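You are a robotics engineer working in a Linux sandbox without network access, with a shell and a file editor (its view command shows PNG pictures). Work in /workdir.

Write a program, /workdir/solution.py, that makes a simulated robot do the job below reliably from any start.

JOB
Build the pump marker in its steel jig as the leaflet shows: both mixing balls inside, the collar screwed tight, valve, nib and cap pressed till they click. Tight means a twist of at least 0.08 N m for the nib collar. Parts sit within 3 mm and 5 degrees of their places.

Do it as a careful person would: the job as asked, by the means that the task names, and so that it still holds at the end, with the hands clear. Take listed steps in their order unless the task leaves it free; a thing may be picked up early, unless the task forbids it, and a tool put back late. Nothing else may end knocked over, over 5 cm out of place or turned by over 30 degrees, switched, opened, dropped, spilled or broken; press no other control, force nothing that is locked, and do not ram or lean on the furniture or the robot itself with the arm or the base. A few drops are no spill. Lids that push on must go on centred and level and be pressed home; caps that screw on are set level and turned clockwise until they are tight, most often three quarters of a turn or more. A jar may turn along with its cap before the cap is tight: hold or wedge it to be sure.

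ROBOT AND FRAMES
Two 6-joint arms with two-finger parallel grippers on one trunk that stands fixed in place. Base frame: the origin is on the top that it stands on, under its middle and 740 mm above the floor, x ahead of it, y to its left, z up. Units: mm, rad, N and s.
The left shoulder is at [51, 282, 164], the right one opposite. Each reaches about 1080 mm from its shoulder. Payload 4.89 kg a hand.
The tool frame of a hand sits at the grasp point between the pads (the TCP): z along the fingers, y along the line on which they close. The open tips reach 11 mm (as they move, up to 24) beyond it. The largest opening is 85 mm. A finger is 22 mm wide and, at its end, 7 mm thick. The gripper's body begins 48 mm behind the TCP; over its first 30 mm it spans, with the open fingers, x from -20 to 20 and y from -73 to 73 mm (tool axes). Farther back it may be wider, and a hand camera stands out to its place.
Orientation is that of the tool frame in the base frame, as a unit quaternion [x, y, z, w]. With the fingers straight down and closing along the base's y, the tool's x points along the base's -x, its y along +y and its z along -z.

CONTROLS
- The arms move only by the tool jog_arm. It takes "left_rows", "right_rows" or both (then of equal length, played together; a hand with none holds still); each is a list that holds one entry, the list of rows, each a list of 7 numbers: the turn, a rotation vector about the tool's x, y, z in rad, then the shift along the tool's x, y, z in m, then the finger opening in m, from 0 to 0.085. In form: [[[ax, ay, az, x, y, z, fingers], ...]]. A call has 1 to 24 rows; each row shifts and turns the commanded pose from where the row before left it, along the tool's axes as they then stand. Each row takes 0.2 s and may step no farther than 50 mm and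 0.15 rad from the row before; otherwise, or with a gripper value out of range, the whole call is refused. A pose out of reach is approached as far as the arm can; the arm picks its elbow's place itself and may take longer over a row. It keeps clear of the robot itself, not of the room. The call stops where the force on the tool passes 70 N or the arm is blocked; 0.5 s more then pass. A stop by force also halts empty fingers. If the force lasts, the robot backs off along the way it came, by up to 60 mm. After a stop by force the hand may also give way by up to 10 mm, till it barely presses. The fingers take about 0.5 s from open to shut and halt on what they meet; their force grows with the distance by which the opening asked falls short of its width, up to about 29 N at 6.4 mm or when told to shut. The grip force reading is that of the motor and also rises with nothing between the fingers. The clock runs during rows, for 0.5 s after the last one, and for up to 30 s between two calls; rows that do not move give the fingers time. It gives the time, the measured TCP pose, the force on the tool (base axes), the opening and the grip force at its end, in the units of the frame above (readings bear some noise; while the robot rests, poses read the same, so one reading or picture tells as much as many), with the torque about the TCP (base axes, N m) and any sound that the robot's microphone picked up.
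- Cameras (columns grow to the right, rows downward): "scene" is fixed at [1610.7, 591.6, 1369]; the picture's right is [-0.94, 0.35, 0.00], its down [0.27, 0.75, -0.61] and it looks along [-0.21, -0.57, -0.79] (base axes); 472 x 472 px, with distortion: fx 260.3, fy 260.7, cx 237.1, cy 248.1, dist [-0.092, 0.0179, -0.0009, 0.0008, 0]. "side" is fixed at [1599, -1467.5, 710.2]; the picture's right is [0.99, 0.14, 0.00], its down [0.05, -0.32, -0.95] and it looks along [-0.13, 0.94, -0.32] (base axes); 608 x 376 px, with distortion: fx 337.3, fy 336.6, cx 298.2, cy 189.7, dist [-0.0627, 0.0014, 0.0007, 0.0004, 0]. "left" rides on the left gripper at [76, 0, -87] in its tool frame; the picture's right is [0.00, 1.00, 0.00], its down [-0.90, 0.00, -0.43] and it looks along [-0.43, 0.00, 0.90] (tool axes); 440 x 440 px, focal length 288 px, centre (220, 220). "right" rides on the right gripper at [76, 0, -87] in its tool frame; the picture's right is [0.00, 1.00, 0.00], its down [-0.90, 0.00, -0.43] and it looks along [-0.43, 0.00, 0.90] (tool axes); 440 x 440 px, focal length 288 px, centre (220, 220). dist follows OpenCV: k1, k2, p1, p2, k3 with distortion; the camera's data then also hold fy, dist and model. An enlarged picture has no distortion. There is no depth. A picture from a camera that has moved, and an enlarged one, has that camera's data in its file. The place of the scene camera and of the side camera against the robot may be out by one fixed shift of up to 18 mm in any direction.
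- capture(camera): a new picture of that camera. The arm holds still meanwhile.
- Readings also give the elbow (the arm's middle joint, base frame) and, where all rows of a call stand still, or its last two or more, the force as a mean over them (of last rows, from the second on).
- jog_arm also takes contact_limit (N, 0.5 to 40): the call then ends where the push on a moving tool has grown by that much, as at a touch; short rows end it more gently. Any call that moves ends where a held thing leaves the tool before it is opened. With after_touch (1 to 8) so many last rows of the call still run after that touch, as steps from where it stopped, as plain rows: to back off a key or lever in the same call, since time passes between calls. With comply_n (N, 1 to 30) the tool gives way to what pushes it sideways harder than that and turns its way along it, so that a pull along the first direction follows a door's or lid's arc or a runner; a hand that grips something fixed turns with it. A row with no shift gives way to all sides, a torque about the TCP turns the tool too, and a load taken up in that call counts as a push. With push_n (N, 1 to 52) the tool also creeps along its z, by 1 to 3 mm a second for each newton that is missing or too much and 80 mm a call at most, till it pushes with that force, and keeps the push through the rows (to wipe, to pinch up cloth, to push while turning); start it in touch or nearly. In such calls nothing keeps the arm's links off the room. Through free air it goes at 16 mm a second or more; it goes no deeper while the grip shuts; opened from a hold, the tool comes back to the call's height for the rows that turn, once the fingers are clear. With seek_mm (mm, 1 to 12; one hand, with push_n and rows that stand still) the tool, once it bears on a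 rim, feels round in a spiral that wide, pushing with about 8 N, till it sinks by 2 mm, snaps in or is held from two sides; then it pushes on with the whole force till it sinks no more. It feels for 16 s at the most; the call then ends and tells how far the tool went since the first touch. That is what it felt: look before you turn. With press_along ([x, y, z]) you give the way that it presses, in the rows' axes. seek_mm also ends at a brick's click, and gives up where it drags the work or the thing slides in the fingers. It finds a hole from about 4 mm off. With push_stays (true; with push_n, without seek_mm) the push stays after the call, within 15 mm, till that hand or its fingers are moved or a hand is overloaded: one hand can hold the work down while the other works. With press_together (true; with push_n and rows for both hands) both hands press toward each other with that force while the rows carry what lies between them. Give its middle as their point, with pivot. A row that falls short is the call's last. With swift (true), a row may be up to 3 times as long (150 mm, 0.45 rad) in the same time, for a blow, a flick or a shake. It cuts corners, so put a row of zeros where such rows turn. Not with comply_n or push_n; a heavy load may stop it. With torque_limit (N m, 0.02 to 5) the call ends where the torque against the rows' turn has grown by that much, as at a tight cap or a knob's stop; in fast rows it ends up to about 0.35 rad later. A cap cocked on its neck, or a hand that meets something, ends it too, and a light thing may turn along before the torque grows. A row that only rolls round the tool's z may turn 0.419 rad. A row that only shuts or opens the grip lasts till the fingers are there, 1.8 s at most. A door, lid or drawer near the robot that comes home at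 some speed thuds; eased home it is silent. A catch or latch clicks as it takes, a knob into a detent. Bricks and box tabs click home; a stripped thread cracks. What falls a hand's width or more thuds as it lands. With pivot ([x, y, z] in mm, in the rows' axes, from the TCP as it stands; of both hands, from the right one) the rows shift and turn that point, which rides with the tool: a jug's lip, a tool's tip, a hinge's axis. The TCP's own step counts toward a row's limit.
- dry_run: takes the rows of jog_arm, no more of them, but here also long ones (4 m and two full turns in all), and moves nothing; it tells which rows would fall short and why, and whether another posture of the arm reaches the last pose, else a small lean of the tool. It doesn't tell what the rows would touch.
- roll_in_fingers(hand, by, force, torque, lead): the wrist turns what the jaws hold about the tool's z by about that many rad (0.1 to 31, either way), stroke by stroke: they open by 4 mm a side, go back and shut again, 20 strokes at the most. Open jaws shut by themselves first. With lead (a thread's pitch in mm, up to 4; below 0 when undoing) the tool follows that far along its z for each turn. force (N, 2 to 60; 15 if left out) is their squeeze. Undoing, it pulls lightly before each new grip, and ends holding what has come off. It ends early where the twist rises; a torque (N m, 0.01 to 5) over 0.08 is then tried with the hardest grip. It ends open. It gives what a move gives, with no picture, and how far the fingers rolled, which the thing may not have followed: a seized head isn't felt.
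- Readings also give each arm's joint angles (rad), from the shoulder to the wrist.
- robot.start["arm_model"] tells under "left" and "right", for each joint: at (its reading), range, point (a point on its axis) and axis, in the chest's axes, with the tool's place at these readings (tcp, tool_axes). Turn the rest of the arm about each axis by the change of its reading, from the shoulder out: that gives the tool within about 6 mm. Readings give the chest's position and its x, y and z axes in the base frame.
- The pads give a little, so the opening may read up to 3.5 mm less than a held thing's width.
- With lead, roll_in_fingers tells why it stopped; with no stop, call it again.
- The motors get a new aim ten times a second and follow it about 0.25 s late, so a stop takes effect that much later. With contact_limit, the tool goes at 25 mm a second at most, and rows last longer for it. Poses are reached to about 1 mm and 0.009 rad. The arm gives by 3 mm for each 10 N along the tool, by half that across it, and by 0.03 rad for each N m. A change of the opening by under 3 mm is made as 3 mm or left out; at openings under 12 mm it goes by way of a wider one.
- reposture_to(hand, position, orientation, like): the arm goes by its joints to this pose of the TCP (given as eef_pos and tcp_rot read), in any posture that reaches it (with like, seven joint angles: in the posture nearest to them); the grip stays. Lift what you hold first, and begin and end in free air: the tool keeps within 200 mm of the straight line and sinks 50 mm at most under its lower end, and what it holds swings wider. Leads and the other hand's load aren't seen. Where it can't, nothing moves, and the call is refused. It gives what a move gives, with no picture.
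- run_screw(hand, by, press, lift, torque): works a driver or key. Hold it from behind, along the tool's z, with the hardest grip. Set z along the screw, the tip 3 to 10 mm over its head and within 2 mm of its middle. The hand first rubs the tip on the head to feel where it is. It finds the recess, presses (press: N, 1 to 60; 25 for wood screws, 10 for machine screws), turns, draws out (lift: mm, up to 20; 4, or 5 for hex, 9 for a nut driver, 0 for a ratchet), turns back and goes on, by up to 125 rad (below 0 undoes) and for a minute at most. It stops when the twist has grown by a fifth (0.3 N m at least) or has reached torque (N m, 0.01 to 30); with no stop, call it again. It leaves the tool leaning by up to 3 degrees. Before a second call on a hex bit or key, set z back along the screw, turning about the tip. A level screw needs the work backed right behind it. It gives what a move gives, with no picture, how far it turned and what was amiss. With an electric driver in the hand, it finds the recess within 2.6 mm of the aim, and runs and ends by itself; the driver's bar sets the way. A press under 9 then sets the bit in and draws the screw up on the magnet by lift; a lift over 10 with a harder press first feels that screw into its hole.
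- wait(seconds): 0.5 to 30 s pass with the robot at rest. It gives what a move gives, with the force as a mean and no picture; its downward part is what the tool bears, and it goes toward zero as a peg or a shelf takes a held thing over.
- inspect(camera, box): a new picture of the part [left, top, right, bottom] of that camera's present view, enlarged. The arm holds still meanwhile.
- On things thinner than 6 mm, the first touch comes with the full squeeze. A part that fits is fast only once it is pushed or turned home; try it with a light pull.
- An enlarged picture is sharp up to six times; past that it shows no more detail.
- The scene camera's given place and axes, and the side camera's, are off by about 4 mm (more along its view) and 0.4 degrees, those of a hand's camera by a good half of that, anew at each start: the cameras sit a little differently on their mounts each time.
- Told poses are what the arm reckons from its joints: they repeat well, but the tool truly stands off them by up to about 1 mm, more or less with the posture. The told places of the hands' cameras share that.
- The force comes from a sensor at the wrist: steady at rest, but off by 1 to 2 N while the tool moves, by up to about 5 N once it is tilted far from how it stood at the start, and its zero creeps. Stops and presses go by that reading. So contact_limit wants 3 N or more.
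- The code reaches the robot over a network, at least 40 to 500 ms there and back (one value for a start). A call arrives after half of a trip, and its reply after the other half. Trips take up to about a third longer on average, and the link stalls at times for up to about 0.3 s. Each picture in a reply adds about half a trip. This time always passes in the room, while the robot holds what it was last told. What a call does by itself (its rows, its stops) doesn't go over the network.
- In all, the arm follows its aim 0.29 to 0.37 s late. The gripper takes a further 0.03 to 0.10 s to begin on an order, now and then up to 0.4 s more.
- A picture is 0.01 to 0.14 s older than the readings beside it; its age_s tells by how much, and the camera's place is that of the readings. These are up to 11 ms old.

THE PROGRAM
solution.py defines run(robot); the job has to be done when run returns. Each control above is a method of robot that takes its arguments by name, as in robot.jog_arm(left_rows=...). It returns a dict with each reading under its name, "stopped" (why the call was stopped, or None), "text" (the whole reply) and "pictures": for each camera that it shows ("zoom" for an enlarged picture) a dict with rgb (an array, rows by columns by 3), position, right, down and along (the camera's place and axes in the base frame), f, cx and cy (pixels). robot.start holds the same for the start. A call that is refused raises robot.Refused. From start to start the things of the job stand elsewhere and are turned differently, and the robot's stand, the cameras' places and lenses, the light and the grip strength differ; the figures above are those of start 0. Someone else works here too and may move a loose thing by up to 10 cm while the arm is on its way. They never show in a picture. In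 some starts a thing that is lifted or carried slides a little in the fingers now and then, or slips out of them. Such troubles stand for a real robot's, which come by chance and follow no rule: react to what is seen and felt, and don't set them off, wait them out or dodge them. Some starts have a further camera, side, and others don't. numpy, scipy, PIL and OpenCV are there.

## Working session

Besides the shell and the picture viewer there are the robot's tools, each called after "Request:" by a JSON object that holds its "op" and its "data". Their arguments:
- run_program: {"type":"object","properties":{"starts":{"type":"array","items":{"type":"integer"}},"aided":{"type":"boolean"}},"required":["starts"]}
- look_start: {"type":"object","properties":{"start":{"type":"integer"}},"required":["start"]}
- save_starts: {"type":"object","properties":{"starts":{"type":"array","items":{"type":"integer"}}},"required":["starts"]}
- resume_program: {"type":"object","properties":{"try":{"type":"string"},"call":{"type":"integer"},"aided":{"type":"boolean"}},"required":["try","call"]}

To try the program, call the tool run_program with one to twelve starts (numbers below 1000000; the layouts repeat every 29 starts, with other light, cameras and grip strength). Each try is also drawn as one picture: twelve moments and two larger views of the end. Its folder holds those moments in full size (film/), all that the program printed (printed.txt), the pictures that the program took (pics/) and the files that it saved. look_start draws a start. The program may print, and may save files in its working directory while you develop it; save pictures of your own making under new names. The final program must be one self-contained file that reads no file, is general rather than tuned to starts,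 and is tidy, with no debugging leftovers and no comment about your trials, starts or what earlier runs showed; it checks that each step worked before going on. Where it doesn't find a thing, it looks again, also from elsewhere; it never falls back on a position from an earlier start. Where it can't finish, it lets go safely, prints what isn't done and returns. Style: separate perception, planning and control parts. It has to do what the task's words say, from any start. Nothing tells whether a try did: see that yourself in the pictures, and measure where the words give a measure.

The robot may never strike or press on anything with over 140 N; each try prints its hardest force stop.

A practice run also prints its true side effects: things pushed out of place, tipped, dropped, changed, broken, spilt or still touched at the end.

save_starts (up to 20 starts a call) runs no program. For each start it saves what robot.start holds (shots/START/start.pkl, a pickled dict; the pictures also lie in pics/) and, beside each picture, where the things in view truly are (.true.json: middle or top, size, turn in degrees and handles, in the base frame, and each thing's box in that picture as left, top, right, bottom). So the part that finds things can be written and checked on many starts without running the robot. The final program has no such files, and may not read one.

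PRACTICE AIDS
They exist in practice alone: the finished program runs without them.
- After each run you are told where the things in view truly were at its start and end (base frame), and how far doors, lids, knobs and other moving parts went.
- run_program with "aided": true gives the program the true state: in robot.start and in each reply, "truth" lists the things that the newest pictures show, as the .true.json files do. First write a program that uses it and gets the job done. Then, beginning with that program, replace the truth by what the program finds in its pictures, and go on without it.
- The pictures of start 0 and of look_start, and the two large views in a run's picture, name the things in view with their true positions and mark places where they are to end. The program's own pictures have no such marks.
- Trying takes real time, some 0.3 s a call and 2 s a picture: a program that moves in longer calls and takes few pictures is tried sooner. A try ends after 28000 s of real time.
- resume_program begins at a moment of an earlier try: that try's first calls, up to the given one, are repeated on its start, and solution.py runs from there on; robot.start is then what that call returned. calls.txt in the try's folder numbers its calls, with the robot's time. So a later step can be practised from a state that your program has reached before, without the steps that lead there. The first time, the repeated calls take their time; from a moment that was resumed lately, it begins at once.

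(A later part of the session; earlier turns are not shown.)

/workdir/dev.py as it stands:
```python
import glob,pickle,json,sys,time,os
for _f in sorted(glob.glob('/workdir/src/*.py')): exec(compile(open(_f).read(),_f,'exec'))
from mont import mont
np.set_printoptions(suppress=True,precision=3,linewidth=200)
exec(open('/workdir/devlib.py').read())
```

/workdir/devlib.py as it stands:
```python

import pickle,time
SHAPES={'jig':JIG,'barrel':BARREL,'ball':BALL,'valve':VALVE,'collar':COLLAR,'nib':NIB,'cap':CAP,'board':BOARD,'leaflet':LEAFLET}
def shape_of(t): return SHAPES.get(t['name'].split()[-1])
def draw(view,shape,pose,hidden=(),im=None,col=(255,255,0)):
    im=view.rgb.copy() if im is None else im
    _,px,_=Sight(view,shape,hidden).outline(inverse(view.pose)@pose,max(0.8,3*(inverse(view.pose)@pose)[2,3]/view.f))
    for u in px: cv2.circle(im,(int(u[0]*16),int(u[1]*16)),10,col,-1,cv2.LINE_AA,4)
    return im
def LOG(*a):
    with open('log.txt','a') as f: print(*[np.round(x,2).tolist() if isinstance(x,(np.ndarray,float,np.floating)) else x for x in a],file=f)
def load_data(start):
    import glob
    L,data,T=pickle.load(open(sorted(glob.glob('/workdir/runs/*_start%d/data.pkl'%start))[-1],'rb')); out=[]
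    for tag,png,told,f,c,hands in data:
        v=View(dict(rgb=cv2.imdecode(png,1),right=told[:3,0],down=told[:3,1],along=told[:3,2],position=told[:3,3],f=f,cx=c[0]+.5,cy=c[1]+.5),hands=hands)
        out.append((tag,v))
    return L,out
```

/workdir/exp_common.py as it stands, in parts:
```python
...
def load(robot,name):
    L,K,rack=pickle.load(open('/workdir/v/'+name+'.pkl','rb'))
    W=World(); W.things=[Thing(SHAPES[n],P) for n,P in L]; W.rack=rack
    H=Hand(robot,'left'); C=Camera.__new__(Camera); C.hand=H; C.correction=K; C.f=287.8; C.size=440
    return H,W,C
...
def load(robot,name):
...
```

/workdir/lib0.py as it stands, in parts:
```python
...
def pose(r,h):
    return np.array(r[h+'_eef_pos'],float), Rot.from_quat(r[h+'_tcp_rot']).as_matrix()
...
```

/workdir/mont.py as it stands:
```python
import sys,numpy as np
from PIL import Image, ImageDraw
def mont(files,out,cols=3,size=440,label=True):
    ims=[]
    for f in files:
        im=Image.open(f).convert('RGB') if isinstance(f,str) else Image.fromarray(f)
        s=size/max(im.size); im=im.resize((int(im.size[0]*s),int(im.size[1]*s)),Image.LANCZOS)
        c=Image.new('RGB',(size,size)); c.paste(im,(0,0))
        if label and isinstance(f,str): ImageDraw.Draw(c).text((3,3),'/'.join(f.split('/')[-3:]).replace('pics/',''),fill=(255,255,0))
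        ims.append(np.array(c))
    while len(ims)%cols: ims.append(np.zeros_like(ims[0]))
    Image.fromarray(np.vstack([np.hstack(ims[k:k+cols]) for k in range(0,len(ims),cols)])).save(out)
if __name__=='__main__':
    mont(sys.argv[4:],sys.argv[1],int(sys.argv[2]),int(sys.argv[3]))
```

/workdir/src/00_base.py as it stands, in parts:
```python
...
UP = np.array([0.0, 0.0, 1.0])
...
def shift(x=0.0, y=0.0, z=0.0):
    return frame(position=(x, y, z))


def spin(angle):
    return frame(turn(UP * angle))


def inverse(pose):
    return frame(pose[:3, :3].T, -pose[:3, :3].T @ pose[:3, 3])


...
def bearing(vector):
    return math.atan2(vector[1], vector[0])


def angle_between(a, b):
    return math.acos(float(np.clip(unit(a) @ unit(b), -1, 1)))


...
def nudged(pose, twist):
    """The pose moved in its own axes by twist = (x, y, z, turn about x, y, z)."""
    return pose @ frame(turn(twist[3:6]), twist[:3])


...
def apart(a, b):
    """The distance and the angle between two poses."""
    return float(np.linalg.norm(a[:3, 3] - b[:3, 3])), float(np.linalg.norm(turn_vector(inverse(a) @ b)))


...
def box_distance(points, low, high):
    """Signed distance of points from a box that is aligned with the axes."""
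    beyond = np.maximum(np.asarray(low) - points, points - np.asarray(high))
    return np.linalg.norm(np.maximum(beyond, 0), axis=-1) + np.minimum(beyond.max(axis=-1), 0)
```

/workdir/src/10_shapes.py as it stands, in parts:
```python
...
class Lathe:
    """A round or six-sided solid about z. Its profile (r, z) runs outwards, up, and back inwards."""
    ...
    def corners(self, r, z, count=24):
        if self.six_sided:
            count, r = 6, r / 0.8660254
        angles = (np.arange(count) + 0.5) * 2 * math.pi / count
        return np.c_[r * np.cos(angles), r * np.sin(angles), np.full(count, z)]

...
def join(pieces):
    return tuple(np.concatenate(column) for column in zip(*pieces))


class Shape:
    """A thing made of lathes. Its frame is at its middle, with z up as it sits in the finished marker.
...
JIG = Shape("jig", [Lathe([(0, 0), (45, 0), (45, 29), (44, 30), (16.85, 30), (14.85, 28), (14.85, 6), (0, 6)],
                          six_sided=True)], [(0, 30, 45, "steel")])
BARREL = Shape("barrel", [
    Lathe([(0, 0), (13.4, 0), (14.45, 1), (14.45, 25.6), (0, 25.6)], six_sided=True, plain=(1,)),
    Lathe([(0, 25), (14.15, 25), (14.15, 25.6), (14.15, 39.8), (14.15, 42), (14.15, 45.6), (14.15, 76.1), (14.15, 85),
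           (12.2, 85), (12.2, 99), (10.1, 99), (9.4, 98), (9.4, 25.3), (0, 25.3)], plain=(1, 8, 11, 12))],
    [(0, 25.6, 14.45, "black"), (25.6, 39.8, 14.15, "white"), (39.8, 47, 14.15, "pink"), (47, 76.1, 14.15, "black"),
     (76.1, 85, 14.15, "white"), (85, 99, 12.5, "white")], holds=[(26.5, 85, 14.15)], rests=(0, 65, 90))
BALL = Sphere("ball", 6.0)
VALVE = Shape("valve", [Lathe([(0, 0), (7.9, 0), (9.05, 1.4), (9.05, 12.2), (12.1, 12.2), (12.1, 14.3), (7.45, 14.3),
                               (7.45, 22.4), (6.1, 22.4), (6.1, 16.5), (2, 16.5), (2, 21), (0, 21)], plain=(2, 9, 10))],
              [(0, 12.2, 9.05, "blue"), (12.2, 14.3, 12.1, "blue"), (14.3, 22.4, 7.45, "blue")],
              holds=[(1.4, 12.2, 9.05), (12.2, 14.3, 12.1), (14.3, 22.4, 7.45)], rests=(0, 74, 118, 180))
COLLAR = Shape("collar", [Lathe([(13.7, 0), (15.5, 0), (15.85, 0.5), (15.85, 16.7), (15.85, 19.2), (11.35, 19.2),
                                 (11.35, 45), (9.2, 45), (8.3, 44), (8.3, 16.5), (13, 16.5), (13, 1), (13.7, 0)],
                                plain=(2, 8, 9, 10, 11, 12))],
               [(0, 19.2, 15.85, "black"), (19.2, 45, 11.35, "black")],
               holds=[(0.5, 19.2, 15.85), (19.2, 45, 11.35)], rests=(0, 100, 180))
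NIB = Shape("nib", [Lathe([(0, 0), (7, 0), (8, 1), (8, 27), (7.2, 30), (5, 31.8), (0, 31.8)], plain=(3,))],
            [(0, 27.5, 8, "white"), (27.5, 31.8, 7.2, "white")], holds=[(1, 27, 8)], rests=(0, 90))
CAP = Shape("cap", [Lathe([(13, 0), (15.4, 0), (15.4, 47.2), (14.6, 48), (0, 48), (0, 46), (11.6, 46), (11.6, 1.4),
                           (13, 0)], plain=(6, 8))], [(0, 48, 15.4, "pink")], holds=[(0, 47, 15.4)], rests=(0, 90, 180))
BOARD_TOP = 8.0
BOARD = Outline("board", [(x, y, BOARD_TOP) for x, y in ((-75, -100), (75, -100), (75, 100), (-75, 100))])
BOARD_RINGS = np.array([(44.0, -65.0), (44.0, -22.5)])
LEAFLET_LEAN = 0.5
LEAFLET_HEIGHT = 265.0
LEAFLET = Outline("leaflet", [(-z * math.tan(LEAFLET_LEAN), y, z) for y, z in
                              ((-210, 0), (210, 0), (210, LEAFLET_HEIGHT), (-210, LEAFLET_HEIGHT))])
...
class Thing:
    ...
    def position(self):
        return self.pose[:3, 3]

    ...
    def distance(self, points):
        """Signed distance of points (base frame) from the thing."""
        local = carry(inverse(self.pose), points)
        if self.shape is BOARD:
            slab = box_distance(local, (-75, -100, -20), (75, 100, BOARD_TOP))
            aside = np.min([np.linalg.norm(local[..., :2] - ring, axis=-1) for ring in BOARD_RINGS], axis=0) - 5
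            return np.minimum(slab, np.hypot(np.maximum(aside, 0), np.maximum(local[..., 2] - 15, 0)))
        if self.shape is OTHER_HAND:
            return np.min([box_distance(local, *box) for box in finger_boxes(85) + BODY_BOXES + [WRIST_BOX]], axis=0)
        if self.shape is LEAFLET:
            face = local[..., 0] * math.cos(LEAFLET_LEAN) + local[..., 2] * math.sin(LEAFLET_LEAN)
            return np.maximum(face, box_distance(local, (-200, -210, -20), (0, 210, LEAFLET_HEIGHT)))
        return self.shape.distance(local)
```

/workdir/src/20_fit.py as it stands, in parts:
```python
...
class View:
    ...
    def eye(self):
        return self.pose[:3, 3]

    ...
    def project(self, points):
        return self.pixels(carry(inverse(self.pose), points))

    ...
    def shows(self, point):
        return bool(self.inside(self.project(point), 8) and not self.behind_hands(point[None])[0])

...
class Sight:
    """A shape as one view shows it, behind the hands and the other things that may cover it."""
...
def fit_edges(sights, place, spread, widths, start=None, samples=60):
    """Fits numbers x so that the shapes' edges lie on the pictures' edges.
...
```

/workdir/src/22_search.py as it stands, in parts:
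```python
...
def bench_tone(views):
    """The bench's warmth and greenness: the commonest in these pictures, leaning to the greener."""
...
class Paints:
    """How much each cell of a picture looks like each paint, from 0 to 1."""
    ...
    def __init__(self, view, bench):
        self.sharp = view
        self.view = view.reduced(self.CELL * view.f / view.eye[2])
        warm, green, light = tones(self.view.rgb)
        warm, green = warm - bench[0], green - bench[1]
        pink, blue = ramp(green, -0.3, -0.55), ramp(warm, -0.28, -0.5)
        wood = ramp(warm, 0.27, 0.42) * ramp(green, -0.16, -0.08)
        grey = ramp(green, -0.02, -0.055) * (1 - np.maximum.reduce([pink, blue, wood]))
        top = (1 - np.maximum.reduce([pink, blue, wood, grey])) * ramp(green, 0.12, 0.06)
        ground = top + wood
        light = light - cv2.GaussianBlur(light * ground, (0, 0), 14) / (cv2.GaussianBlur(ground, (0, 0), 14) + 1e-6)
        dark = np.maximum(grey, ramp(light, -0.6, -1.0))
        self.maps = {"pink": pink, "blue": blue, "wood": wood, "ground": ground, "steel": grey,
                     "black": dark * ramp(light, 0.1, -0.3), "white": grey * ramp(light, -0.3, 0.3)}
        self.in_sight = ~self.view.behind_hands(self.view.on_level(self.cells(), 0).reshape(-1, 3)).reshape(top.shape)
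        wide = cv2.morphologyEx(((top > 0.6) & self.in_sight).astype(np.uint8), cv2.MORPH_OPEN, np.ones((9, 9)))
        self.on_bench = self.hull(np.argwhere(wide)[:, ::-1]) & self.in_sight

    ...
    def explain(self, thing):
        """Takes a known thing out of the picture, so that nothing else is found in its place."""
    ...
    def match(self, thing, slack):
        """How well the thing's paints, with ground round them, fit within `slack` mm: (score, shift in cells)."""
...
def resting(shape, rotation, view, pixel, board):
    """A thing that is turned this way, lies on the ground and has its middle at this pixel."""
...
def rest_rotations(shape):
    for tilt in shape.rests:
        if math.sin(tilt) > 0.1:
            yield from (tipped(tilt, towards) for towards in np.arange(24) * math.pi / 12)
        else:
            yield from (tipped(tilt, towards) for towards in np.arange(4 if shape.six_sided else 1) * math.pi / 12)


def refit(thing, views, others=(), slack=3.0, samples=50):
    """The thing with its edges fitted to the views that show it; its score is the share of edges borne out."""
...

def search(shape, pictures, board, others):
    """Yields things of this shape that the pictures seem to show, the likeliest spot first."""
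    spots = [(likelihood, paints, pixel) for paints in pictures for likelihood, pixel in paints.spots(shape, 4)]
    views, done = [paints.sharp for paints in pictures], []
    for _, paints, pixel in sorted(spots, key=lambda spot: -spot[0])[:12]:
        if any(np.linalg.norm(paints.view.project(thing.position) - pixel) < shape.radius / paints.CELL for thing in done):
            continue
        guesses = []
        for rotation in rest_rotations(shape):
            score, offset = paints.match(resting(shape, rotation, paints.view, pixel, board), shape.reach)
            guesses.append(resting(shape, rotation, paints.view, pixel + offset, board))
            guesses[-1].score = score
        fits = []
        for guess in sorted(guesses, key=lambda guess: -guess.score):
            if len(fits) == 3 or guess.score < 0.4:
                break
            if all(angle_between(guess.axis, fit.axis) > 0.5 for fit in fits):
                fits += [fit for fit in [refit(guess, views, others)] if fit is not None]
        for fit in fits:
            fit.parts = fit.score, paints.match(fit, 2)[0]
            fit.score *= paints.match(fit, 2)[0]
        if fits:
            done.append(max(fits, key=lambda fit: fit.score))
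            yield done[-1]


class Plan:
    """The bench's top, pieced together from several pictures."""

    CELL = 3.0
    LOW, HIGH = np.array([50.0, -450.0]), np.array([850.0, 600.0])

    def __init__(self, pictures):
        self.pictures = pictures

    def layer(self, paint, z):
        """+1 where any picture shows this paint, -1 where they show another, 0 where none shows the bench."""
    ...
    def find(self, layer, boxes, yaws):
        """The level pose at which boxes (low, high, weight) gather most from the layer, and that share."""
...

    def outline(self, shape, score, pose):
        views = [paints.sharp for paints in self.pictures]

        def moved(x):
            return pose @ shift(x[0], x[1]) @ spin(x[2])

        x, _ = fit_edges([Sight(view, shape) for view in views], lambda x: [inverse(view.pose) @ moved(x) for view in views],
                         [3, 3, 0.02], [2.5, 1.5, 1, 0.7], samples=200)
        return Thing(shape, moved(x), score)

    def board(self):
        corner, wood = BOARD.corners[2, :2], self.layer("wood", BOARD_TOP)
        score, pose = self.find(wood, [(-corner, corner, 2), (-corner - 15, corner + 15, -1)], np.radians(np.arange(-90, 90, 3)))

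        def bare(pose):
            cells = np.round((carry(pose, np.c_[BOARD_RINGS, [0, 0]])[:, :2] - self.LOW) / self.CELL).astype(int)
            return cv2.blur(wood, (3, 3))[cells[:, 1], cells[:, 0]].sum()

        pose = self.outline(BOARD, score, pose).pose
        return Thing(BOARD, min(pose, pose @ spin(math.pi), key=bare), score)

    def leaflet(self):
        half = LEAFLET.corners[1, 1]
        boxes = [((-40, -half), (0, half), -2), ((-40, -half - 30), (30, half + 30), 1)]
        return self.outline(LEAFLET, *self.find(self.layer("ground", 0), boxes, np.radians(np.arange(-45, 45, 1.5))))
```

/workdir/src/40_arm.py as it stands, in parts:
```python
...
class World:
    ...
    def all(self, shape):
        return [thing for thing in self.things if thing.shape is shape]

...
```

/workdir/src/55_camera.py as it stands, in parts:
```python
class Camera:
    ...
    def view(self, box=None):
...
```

View /workdir/v/a.png

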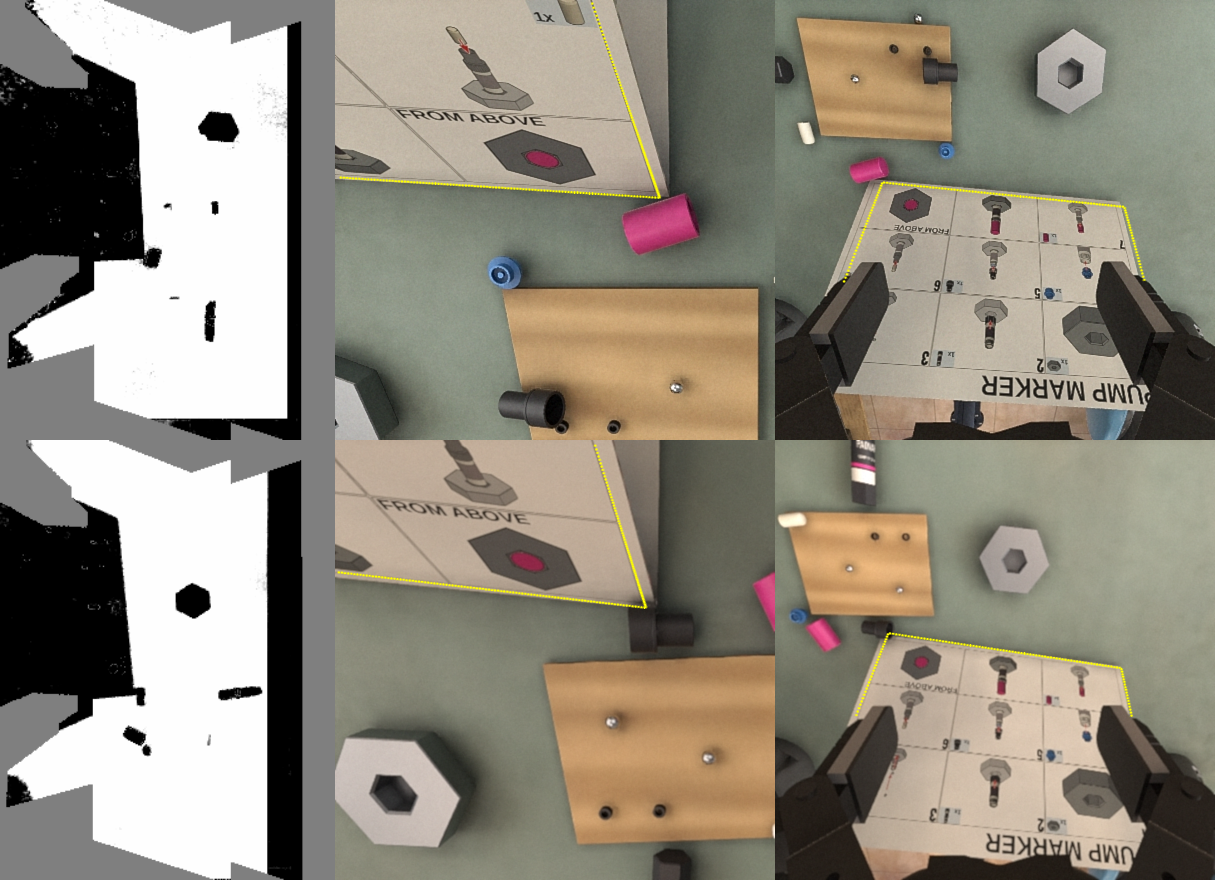

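```bash
cd /workdir && python3 - <<'E'
p='/workdir/src/22_search.py'; s=open(p).read()
i=s.index('    def outline(self, shape, score, pose):')
s=s[:i]+'''    def outline(self, shape, score, pose):
        sights = [Sight(paints.sharp, shape) for paints in self.pictures]

        def moved(x):
            return pose @ shift(x[0], x[1]) @ spin(x[2])

        fits = [fit_edges(sights, lambda x: [inverse(sight.view.pose) @ moved(x) for sight in sights], [4, 10, 0.02],
                          [2.5, 1.5, 1, 0.7], start=[0, aside, 0], samples=150) for aside in (-8, 0, 8)]
        return Thing(shape, moved(max(fits, key=lambda fit: sum(fit[1]))[0]), score)

    def board(self):
        """The board and the two rings that stand on it."""
        corner = BOARD.corners[2, :2]
        boxes = [(-corner, corner, 2), (-corner - 15, corner + 15, -1)]
        board = self.outline(BOARD, *self.find(self.layer("wood", BOARD_TOP), boxes, np.radians(np.arange(-90, 90, 3))))
        ends = [[Thing(RING, board.pose @ spin(angle) @ shift(*place)) for place in RING_PLACES] for angle in (0, math.pi)]
        return [board] + max(ends, key=lambda rings: sum(
            max([paints.match(ring, 5)[0] for paints in self.pictures if paints.view.shows(ring.position)], default=0)
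            for ring in rings))

    def leaflet(self):
        half = LEAFLET.corners[1, 1]
        boxes = [((-25, -half), (0, half), -2), ((-25, -half - 30), (25, half + 30), 1)]
        return self.outline(LEAFLET, *self.find(self.layer("ground", 0), boxes, np.radians(np.arange(-45, 45, 1.5))))
'''
open(p,'w').write(s)
p='/workdir/src/10_shapes.py'; s=open(p).read()
s=s.replace('''BOARD_RINGS = np.array([(44.0, -65.0), (44.0, -22.5)])
''','''RING = Shape("ring", [Lathe([(0, 0), (5, 0), (5, 7), (0, 7)])], [(0, 7, 5, "black")])
RING_PLACES = [(44.0, -65.0, BOARD_TOP + 3.5), (44.0, -22.5, BOARD_TOP + 3.5)]
''')
s=s.replace('''            slab = box_distance(local, (-75, -100, -20), (75, 100, BOARD_TOP))
            aside = np.min([np.linalg.norm(local[..., :2] - ring, axis=-1) for ring in BOARD_RINGS], axis=0) - 5
            return np.minimum(slab, np.hypot(np.maximum(aside, 0), np.maximum(local[..., 2] - 15, 0)))
''','''            return box_distance(local, BOARD.corners[0] - 30 * UP, BOARD.corners[2])
''')
open(p,'w').write(s)
E
cat > t4.py <<'E'
exec(open('dev.py').read())
cv2.setNumThreads(1)
starts=[int(a) for a in sys.argv[1:]] or range(116,145)
for s in starts:
    L,D=load_data(s); V=[v for t,v in D if t in('survey','leaflet')]
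    t0=time.time(); tone=bench_tone(V); P=[Paints(v,tone) for v in V]; plan=Plan(P); b,*rings=plan.board(); l=plan.leaflet()
    out='%d'%s
    t=[t for t in L if shape_of(t) is LEAFLET][0]; T=shift(*t['centre'][:2])@spin(math.radians(t['yaw']-90))@shift(95)
    out+=' leaf %s ring %d'%((inverse(T)@l.pose)[:2,3].round(), rings[0].position[0]>b.position[0])
    for p in P:
        for th in rings+[l]: p.explain(th)
    P=P[:8]; others=[]
    for S in (JIG,BARREL,CAP,VALVE,COLLAR,NIB,BALL):
        C=sorted(search(S,P,b,others),key=lambda t:-t.score); tr=[t for t in L if shape_of(t) is S]
        err=lambda th:min(np.linalg.norm(th.position-t['centre']) for t in tr)
        good=[c for c in C if err(c)<10]; bad=[c for c in C if err(c)>=10]
        out+=' | %s '%S.name[:3]+' '.join('%.2f(%.0f,%.0f)'%(c.score,err(c),math.degrees(angle_between(c.axis,UP))-tr[0]['tilt']) for c in good[:len(tr)])+(' x%.2f'%bad[0].score if bad else '')
        for c in C[:len(tr)]:
            others.append(c)
            for p in P: p.explain(c)
    print(out,'%.0fs'%(time.time()-t0),flush=True)
E
export OMP_NUM_THREADS=1; (python3 t4.py $(seq 116 130) > v/o1.txt 2>&1 &  python3 t4.py $(seq 131 144) > v/o2.txt 2>&1; wait); cat v/o1.txt v/o2.txt
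```

```text
116 leaf [-2. -1.] ring 1 | jig 0.45(3,0) x0.04 | bar 0.31(2,0) x0.07 | cap 0.45(3,0) | val 0.35(3,0) | col 0.34(3,-1) x0.05 | nib 0.37(3,-6) x0.14 | bal 0.26(4,0) 0.18(4,0) x0.17 8s
117 leaf [-3. -3.] ring 1 | jig  x0.03 | bar 0.38(1,0) x0.15 | cap 0.63(1,-1) | val 0.50(2,0) | col  x0.12 | nib 0.42(2,-7) x0.15 | bal  x0.15 8s
118 leaf [-3. -7.] ring 1 | jig 0.64(4,0) x0.07 | bar 0.44(5,-0) x0.06 | cap 0.65(5,-1) x0.03 | val 0.52(4,-0) | col 0.47(5,-1) | nib 0.56(5,-3) x0.22 | bal 0.26(3,-1) 0.17(5,-1) x0.14 8s
119 leaf [-1.  0.] ring 1 | jig 0.51(2,0) x0.04 | bar 0.40(1,0) x0.07 | cap 0.58(1,2) | val 0.55(1,0) | col 0.48(1,-0) | nib 0.44(5,-8) x0.08 | bal 0.16(6,0) 0.15(5,0) x0.08 6s
120 leaf [-4.  4.] ring 1 | jig  x0.10 | bar 0.42(4,1) x0.09 | cap 0.64(2,-1) x0.19 | val 0.49(3,-0) | col 0.39(3,-2) | nib 0.48(3,-3) x0.24 | bal 0.25(3,0) 0.22(6,0) x0.20 7s
121 leaf [0. 1.] ring 1 | jig 0.59(4,0) x0.08 | bar 0.54(4,1) x0.13 | cap 0.65(4,0) x0.10 | val 0.57(4,0) | col 0.42(5,-1) | nib 0.60(4,-3) x0.21 | bal 0.20(4,0) 0.19(9,0) x0.16 6s
122 leaf [-0. -0.] ring 1 | jig  x0.09 | bar 0.39(6,0) x0.08 | cap 0.62(6,2) | val 0.47(6,0) | col 0.37(6,0) | nib 0.51(6,-6) x0.19 | bal 0.27(7,0) x0.18 8s
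123 leaf [ 0. -8.] ring 1 | jig 0.58(3,0) x0.08 | bar 0.43(3,0) x0.08 | cap 0.65(4,2) | val 0.19(3,59) | col 0.49(3,-1) | nib 0.51(3,0) x0.24 | bal 0.29(3,0) 0.15(7,0) x0.18 6s
124 leaf [-2.  5.] ring 1 | jig 0.48(3,0) x0.05 | bar 0.48(4,2) x0.07 | cap 0.56(5,-4) | val 0.47(4,0) | col 0.42(3,-3) | nib 0.51(3,-1) x0.22 | bal 0.29(4,0) 0.20(5,0) x0.16 7s
125 leaf [-3. -4.] ring 1 | jig 0.63(1,0) x0.05 | bar 0.36(1,0) x0.10 | cap 0.64(2,0) x0.06 | val 0.52(2,-0) | col 0.40(2,2) | nib 0.11(8,3) x0.22 | bal 0.19(8,-125) 0.16(9,-125) x0.23 6s
126 leaf [-2. -2.] ring 1 | jig 0.45(2,0) x0.06 | bar 0.42(1,1) x0.20 | cap 0.65(2,-0) x0.03 | val 0.67(2,0) | col 0.39(2,0) | nib 0.42(2,-2) x0.19 | bal 0.17(5,0) 0.16(5,0) x0.22 6s
127 leaf [-0. -4.] ring 1 | jig 0.57(5,0) x0.05 | bar 0.43(5,0) x0.08 | cap 0.67(5,-1) | val 0.62(6,0) | col 0.57(5,-0) x0.08 | nib 0.56(5,-2) x0.19 | bal 0.32(5,0) 0.20(4,0) x0.16 7s
128 leaf [-2. -7.] ring 1 | jig 0.68(5,0) x0.06 | bar 0.43(6,0) x0.12 | cap 0.66(6,2) | val 0.52(7,0) | col 0.56(7,-1) | nib 0.58(7,-3) x0.26 | bal 0.29(6,0) 0.15(7,0) x0.17 6s
129 leaf [0. 1.] ring 1 | jig  x0.14 | bar 0.51(1,1) x0.08 | cap 0.63(1,2) | val 0.47(2,0) | col 0.40(1,-1) | nib 0.52(1,-3) x0.14 | bal 0.19(9,-2) 0.13(7,-2) x0.24 8s
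130 leaf [-3. -3.] ring 1 | jig 0.46(2,0) x0.06 | bar 0.38(2,0) x0.11 | cap 0.61(2,-1) x0.15 | val 0.52(2,0) | col 0.49(3,-2) x0.05 | nib 0.47(2,-1) x0.23 | bal 0.19(2,0) 0.18(1,0) x0.16 7s
131 leaf [-0.  1.] ring 1 | jig 0.47(3,0) x0.05 | bar 0.30(4,0) x0.07 | cap 0.51(2,-0) | val 0.30(4,-1) | col 0.44(3,-2) | nib 0.48(4,-5) x0.20 | bal 0.24(3,-19) 0.20(4,-19) x0.13 7s
132 leaf [1. 1.] ring 1 | jig 0.53(5,0) x0.07 | bar 0.40(5,0) x0.06 | cap 0.57(5,0) | val 0.51(5,0) | col 0.48(7,-3) | nib 0.55(5,-1) x0.17 | bal 0.25(6,0) 0.22(5,0) x0.15 8s
133 leaf [-0.  3.] ring 1 | jig 0.64(1,0) x0.06 | bar 0.35(2,0) x0.11 | cap 0.61(2,2) | val 0.46(2,0) | col 0.39(1,-3) | nib 0.55(2,-3) x0.20 | bal 0.19(6,0) 0.16(5,0) x0.13 7s
134 leaf [-3. -3.] ring 1 | jig 0.57(7,0) x0.09 | bar 0.57(6,0) x0.07 | cap 0.57(6,-1) | val 0.59(7,0) | col 0.50(8,-1) | nib 0.53(6,-1) x0.21 | bal 0.30(7,0) 0.20(8,0) x0.12 7s
135 leaf [ 2. -0.] ring 1 | jig 0.41(2,0) x0.06 | bar 0.39(2,0) x0.10 | cap 0.56(3,-0) | val 0.52(3,0) | col 0.55(1,-1) | nib 0.44(2,-4) x0.19 | bal 0.16(4,0) 0.15(5,0) x0.14 6s
136 leaf [-1. -2.] ring 1 | jig 0.59(5,0) x0.04 | bar 0.38(5,0) x0.06 | cap 0.52(4,1) | val 0.53(5,0) | col 0.47(4,0) x0.05 | nib 0.57(4,-1) x0.31 | bal 0.28(4,0) 0.14(4,0) x0.15 7s
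137 leaf [-5. -0.] ring 1 | jig  x0.08 | bar 0.36(7,0) x0.07 | cap 0.52(7,1) x0.20 | val 0.46(7,0) | col 0.46(7,1) x0.08 | nib 0.50(7,-1) x0.18 | bal  x0.19 7s
138 leaf [-1. -1.] ring 1 | jig 0.55(4,0) x0.05 | bar 0.53(4,1) x0.08 | cap 0.60(5,1) | val 0.56(5,0) | col 0.50(4,-3) | nib 0.64(5,-2) x0.20 | bal 0.20(4,0) 0.15(8,0) x0.14 6s
139 leaf [-2.  2.] ring 1 | jig 0.32(3,0) x0.05 | bar 0.28(3,0) x0.09 | cap 0.51(3,-0) x0.15 | val 0.40(3,0) | col 0.36(3,-2) | nib 0.34(5,15) x0.17 | bal 0.20(6,-97) 0.20(6,-97) x0.17 7s
140 leaf [-2. -3.] ring 1 | jig 0.48(4,0) x0.04 | bar 0.39(2,0) x0.07 | cap 0.69(3,7) x0.07 | val 0.62(3,0) | col 0.39(3,0) | nib 0.49(3,1) x0.31 | bal 0.22(5,0) x0.19 7s
141 leaf [1. 2.] ring 1 | jig 0.47(3,0) x0.05 | bar 0.35(3,1) x0.12 | cap 0.53(3,1) | val 0.49(3,0) | col 0.50(3,-0) | nib 0.54(2,-2) x0.15 | bal 0.15(8,0) 0.13(6,0) x0.13 7s
142 leaf [ 1. -1.] ring 1 | jig 0.62(4,0) x0.04 | bar 0.44(3,0) x0.08 | cap 0.64(3,-2) | val 0.56(3,0) | col 0.43(4,1) | nib 0.56(3,-2) x0.21 | bal 0.33(4,0) 0.27(2,0) x0.15 7s
143 leaf [ 1. -1.] ring 1 | jig 0.60(2,0) x0.07 | bar 0.42(3,0) x0.08 | cap 0.63(2,-2) x0.19 | val 0.54(3,0) | col 0.46(3,-1) x0.17 | nib 0.44(4,-0) x0.23 | bal 0.22(1,0) 0.18(1,0) x0.14 6s
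144 leaf [-3. -1.] ring 1 | jig 0.65(3,0) x0.04 | bar 0.26(1,0) x0.21 | cap 0.59(1,0) | val 0.56(2,0) | col 0.57(2,-1) x0.05 | nib 0.55(1,1) x0.30 | bal 0.21(1,-1) x0.17 6s
```

```bash
cd /workdir && cat > t3.py <<'E'
exec(open('dev.py').read())
ims=[]
for s,k in ((117,0),(120,6),(122,6),(137,6),(129,6)):
    L,D=load_data(s); V=[v for t,v in D if t in('survey','leaflet')]
    tone=bench_tone(V); p=Paints(V[k],tone); m=p.maps
    a=np.dstack([m['steel'],m['ground']*p.on_bench,m['blue']+m['pink']]); b=np.dstack([m['white'],m['black'],m['wood']])
    ims.append(np.vstack([cv2.resize(x,(250,250),interpolation=cv2.INTER_AREA) for x in (V[k].rgb,(a*255).clip(0,255).astype(np.uint8),(b*255).clip(0,255).astype(np.uint8))]))
cv2.imwrite('v/a.png',np.hstack(ims)[...,::-1])
E
python3 t3.py
```

```text
(no output)
```

View /workdir/v/a.png

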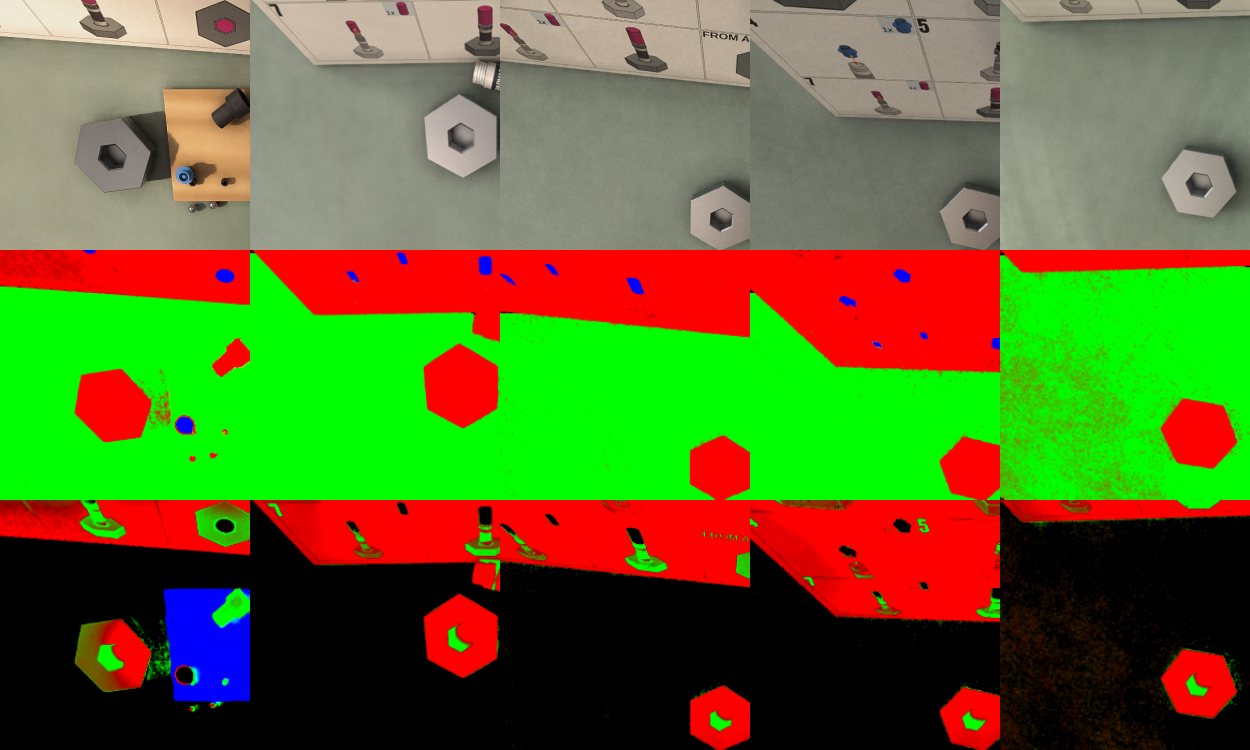

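```bash
cd /workdir && python3 - <<'E'
p='/workdir/src/22_search.py'; s=open(p).read()
i=s.index('def search('); j=s.index('class Plan:')
s=s[:i]+'''def guesses_at(shape, paints, pixel, board):
    """The few ways to rest near this pixel that match the paints best, the best one first."""
    guesses, kept = [], []
    for rotation in rest_rotations(shape):
        score, offset = paints.match(resting(shape, rotation, paints.view, pixel, board), shape.reach)
        guesses.append((score, rotation, pixel + offset))
    for score, rotation, middle in sorted(guesses, key=lambda guess: -guess[0]):
        if len(kept) < 4 and all(angle_between(rotation[:, 2], thing.axis) > 0.5 for thing in kept):
            kept.append(resting(shape, rotation, paints.view, middle, board))
            kept[-1].score = score
    return [thing for thing in kept if thing.score > kept[0].score - 0.15]


def search(shape, pictures, board, others):
    """The things of this shape that the pictures seem to show, the likeliest first."""
    spots = sorted(((likelihood, paints, pixel) for paints in pictures for likelihood, pixel in paints.spots(shape, 4)),
                   key=lambda spot: -spot[0])[:24 if shape is BALL else 8]
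    views, found = [paints.sharp for paints in pictures], []
    for guesses, paints in sorted(((guesses_at(shape, paints, pixel, board), paints) for _, paints, pixel in spots),
                                  key=lambda item: -item[0][0].score):
        if guesses[0].score < 0.4 or any(apart(guesses[0].pose, thing.pose)[0] < 1.6 * shape.radius for thing in found):
            continue
        fits = [fit for guess in guesses for fit in [refit(guess, views, others)] if fit is not None]
        for fit in fits:
            fit.parts = fit.score, paints.match(fit, 2)[0]
            fit.score *= paints.match(fit, 2)[0]
        if fits:
            found.append(max(fits, key=lambda fit: fit.score))
    return sorted(found, key=lambda thing: -thing.score)


'''+s[j:]
s=s.replace('''        warm, green = warm - bench[0], green - bench[1]
''','''        warm, green = warm - bench[0], green - bench[1]
        plain = (np.abs(warm) < 0.12) & (np.abs(green) < 0.03)
        if plain.mean() > 0.1:
            warm, green = warm - np.median(warm[plain]), green - np.median(green[plain])
''')
open(p,'w').write(s)
open('/workdir/src/26_calibrate.py','w').write('''

def calibrate(views, jig):
    """How the camera really sits on the hand, from views of the jig; also the jig as it then fits."""
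    def moved(x):
        return jig.pose @ shift(x[6], x[7]) @ spin(x[8])

    x, shares = fit_edges([Sight(view, JIG) for view in views],
                          lambda x: [inverse(nudged(view.told, x)) @ moved(x) for view in views],
                          [3, 3, 3, 0.01, 0.01, 0.01, 5, 5, 0.05], [4, 3, 2, 1.5, 1, 0.7, 0.5, 0.3, 0.2, 0.2], samples=150)
    return nudged(np.eye(4), x), Thing(JIG, moved(x), float(np.mean(shares)))
''')
E
cat > t4.py <<'E'
exec(open('dev.py').read())
cv2.setNumThreads(1)
starts=[int(a) for a in sys.argv[1:]] or range(116,145)
for s in starts:
    L,D=load_data(s); V=[v for t,v in D if t in('survey','leaflet')]
    t0=time.time(); tone=bench_tone(V); P=[Paints(v,tone) for v in V]; l=Plan(P).leaflet()
    for p in P: p.explain(l)
    jig=search(JIG,P[:8],None,[])[0]; ij=[i for i,t in enumerate(L) if shape_of(t) is JIG][0]
    jig.pose=shift(*jig.position[:2],15)@spin(bearing(jig.pose[:,0]))
    K,jig=calibrate([v for t,v in D if t[0]==ij],jig)
    for t,v in D: v.pose=v.told@K
    P=[Paints(v,tone) for v in V]; plan=Plan(P); b,*rings=plan.board(); l=plan.leaflet()
    out='%d jig %.2f %.1f'%(s,jig.score,np.linalg.norm(jig.position-L[ij]['centre']))
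    t=[t for t in L if shape_of(t) is LEAFLET][0]; T=shift(*t['centre'][:2])@spin(math.radians(t['yaw']-90))@shift(95)
    out+=' leaf %s'%((inverse(T)@l.pose)[:2,3].round())
    for p in P:
        for th in rings+[l,jig]: p.explain(th)
    P=P[:8]; others=[jig]; crops=[]
    for S in (BARREL,CAP,VALVE,COLLAR,NIB,BALL):
        C=search(S,P,b,others); tr=[t for t in L if shape_of(t) is S]
        err=lambda th:min(np.linalg.norm(th.position-t['centre']) for t in tr)
        good=[c for c in C if err(c)<8]; bad=[c for c in C if err(c)>=8]
        out+=' | %s '%S.name[:3]+' '.join('%.2f(%.0f,%.0f)'%(c.score,err(c),(math.degrees(angle_between(c.axis,UP))-tr[0]['tilt'])*(S is not BALL)) for c in good[:len(tr)])+(' x%.2f'%bad[0].score if bad else '')
        for c in C[:len(tr)]:
            others.append(c)
            if S is not BALL:
                for p in P: p.explain(c)
    pickle.dump((K,[(t.shape.name,t.pose) for t in [b,l]+rings+others],[(c.pose,c.parts,err(c)) for c in C]),open('v/s%d.pkl'%s,'wb'))
    print(out,flush=True)
E
cat > par.sh <<'E'
export OMP_NUM_THREADS=1; python3 $1 $(seq 116 130) > v/o1.txt 2>&1 &  python3 $1 $(seq 131 144) > v/o2.txt 2>&1; wait; cat v/o1.txt v/o2.txt
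E
bash par.sh t4.py
```

```text
116 jig 0.60 0.3 leaf [-0. -2.] | bar 0.39(1,0) x0.07 | cap 0.49(1,-1) | val 0.52(1,0) | col 0.40(1,-2) | nib 0.50(1,5) x0.05 | bal 0.27(1,0) 0.23(1,0) x0.12
117 jig 0.63 1.3 leaf [ 1. -1.] | bar 0.38(2,0) x0.07 | cap 0.66(2,1) | val 0.49(2,0) | col 0.51(2,-0) x0.12 | nib 0.42(2,-6) | bal 0.31(2,0) 0.26(2,0) x0.23
118 jig 0.61 0.6 leaf [ 1. -0.] | bar 0.45(1,-1) x0.05 | cap 0.65(1,-1) x0.03 | val 0.51(1,-0) | col 0.46(1,-1) | nib 0.56(1,-3) x0.17 | bal 0.21(4,-0) 0.16(3,-0) x0.14
119 jig 0.58 0.8 leaf [-1. -1.] | bar 0.39(1,0) x0.08 | cap 0.62(2,2) | val 0.55(2,0) | col 0.53(2,-0) | nib 0.45(4,-7) x0.10 | bal 0.18(3,0) x0.18
120 jig 0.58 0.6 leaf [1. 0.] | bar 0.43(1,1) x0.10 | cap 0.66(1,-1) | val 0.50(1,-0) x0.05 | col 0.40(1,-2) | nib 0.53(1,-5) x0.13 | bal 0.27(1,0) 0.13(3,0) x0.15
121 jig 0.62 0.5 leaf [1. 1.] | bar 0.53(1,1) x0.10 | cap 0.64(1,0) x0.13 | val 0.57(1,0) | col 0.42(0,-1) | nib 0.61(1,-3) x0.20 | bal 0.22(1,0) 0.19(6,0) x0.14
122 jig 0.62 0.8 leaf [2. 0.] | bar 0.40(1,0) x0.07 | cap 0.61(0,0) | val 0.48(1,0) | col 0.41(0,-0) | nib 0.55(1,-4) x0.18 | bal 0.25(1,0) 0.19(5,0) x0.19
123 jig 0.61 0.7 leaf [2. 0.] | bar 0.42(1,0) x0.03 | cap 0.64(2,2) | val 0.19(2,60) | col 0.45(2,-1) | nib 0.52(2,0) x0.19 | bal 0.27(2,0) 0.16(6,0) x0.14
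124 jig 0.57 0.3 leaf [0. 4.] | bar 0.50(1,1) x0.06 | cap 0.56(1,-4) | val 0.47(1,0) | col 0.41(2,-2) | nib 0.52(2,-2) | bal 0.30(3,0) 0.17(6,0) x0.17
125 jig 0.61 0.7 leaf [ 0. -0.] | bar 0.41(1,0) x0.09 | cap 0.65(2,0) | val 0.52(1,-0) | col 0.39(1,2) | nib 0.56(1,-2) x0.14 | bal 0.14(5,-0) x0.13
126 jig 0.57 1.7 leaf [-1. -2.] | bar 0.44(2,1) x0.09 | cap 0.66(2,-0) | val 0.67(3,0) | col 0.39(2,0) | nib 0.49(2,-2) x0.19 | bal 0.24(3,0) 0.17(6,0) x0.22
127 jig 0.58 0.7 leaf [-1.  1.] | bar 0.44(1,0) x0.09 | cap 0.66(1,-0) | val 0.60(1,0) | col 0.56(1,-0) | nib 0.61(1,-3) x0.17 | bal 0.32(1,0) 0.29(1,0) x0.16
128 jig 0.67 0.9 leaf [-4. -5.] | bar 0.42(1,0) x0.14 | cap 0.63(1,2) | val 0.53(1,0) | col 0.56(1,-1) | nib 0.59(1,-3) x0.21 | bal 0.30(2,0) 0.14(4,0) x0.16
129 jig 0.56 0.6 leaf [ 0. -1.] | bar 0.53(2,1) x0.06 | cap 0.69(3,-0) | val 0.45(1,0) | col 0.44(2,-2) | nib 0.56(2,-4) x0.05 | bal 0.18(7,-0) 0.12(3,-0) x0.12
130 jig 0.68 0.6 leaf [1. 2.] | bar 0.38(0,0) x0.04 | cap 0.64(0,-1) | val 0.51(0,0) | col 0.48(1,-1) x0.11 | nib 0.48(1,-3) | bal 0.20(1,0) 0.20(3,0) x0.18
131 jig 0.57 0.5 leaf [0. 0.] | bar 0.32(1,0) x0.07 | cap 0.54(1,-1) | val 0.35(1,-0) | col 0.47(1,-2) | nib 0.54(2,-5) x0.20 | bal 0.25(3,-0) 0.23(3,-0) x0.14
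132 jig 0.59 1.1 leaf [-0. -1.] | bar 0.40(2,0) x0.10 | cap 0.57(2,0) | val 0.50(2,0) | col 0.51(3,0) | nib 0.55(2,-1) x0.18 | bal 0.25(3,0) 0.24(3,0) x0.17
133 jig 0.50 0.8 leaf [1. 2.] | bar 0.36(1,0) x0.08 | cap 0.66(2,-1) | val 0.50(2,0) | col 0.42(1,-2) | nib 0.61(2,-3) x0.07 | bal 0.20(7,0) x0.15
134 jig 0.65 0.4 leaf [2. 0.] | bar 0.58(1,1) x0.07 | cap 0.57(0,-1) | val 0.55(1,0) | col 0.51(0,-1) | nib 0.58(1,-4) x0.21 | bal 0.29(1,0) 0.18(5,0) x0.17
135 jig 0.56 1.4 leaf [3. 1.] | bar 0.37(2,0) x0.06 | cap 0.53(3,-1) | val 0.50(3,0) | col 0.56(2,-1) | nib 0.54(2,-4) x0.17 | bal 0.16(1,0) 0.15(6,0) x0.14
136 jig 0.57 1.4 leaf [-1. -1.] | bar 0.40(2,0) x0.05 | cap 0.53(2,1) | val 0.51(3,0) | col 0.48(4,0) x0.05 | nib 0.61(3,-0) x0.21 | bal 0.27(2,0) 0.15(6,0) x0.18
137 jig 0.56 0.6 leaf [ 1. -0.] | bar 0.38(1,0) x0.07 | cap 0.68(1,-0) | val 0.49(1,0) | col 0.48(1,1) | nib 0.53(1,-0) x0.20 | bal 0.18(6,0) x0.20
138 jig 0.63 0.6 leaf [0. 1.] | bar 0.53(0,1) x0.06 | cap 0.60(2,1) | val 0.55(1,0) | col 0.52(1,-2) | nib 0.66(1,-2) x0.13 | bal 0.22(1,0) 0.17(5,0) x0.16
139 jig 0.55 0.9 leaf [-0. -0.] | bar 0.34(1,0) x0.08 | cap 0.59(1,-0) x0.04 | val 0.51(1,0) | col 0.41(1,-1) | nib 0.40(3,11) x0.17 | bal 0.20(3,-0) 0.15(5,-0) x0.17
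140 jig 0.71 0.3 leaf [-4. -1.] | bar 0.46(1,0) x0.07 | cap 0.69(1,6) x0.06 | val 0.60(1,0) | col 0.43(1,0) | nib 0.56(0,-2) x0.23 | bal 0.24(4,0) x0.19
141 jig 0.60 1.0 leaf [2. 1.] | bar 0.37(2,0) x0.08 | cap 0.57(2,-2) | val 0.50(1,0) | col 0.50(1,-0) | nib 0.57(0,-2) x0.15 | bal 0.19(1,0) 0.12(7,0) x0.17
142 jig 0.67 0.9 leaf [-2. -1.] | bar 0.42(1,0) x0.06 | cap 0.63(1,-2) | val 0.54(1,0) | col 0.41(1,2) | nib 0.54(1,-2) x0.08 | bal 0.31(1,0) 0.27(2,0) x0.16
143 jig 0.64 0.6 leaf [ 1. -1.] | bar 0.42(1,0) x0.08 | cap 0.64(1,-1) | val 0.55(1,0) | col 0.49(1,-1) | nib 0.49(1,-0) x0.20 | bal 0.20(2,0) 0.17(6,0) x0.15
144 jig 0.66 0.4 leaf [0. 2.] | bar 0.47(1,-1) x0.07 | cap 0.58(1,0) | val 0.54(0,0) | col 0.54(1,-1) x0.04 | nib 0.56(1,1) x0.25 | bal  x0.17
```

```bash
cd /workdir && cat > t3.py <<'E'
exec(open('dev.py').read())
rows=[]
for s in (119,122,125,126,133,137,140,144):
    L,D=load_data(s); K,things,C=pickle.load(open('v/s%d.pkl'%s,'rb')); row=[]
    for t,v in D: v.pose=v.told@K
    def crop(v,c):
        p=v.project(np.array(c)); h=13*v.f/np.linalg.norm(v.eye-c); k=50/h
        return cv2.warpAffine(v.rgb,np.array([[k,0,50-k*p[0]],[0,k,50-k*p[1]]]),(100,100),flags=cv2.INTER_CUBIC)
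    for i,t in enumerate(L):
        if shape_of(t) is BALL:
            c=np.array(t['centre']); r=[crop(v,c) for g,v in D[:8] if v.shows(c)][:2]; r+=[crop(v,c) for g,v in D if g[0]==i][:3]
            row+=(r+[np.zeros((100,100,3),np.uint8)]*5)[:5]
    row=(row+[np.zeros((100,100,3),np.uint8)]*10)[:10]
    for P,parts,e in [c for c in C if c[2]>=8][:2]:
        row+=[crop(v,P[:3,3]) for g,v in D[:8] if v.shows(P[:3,3])][:1]
    rows.append(np.hstack((row+[np.zeros((100,100,3),np.uint8)]*2)[:12]))
cv2.imwrite('v/a.png',np.vstack(rows)[...,::-1])
E
python3 t3.py
```

```text
(no output)
```

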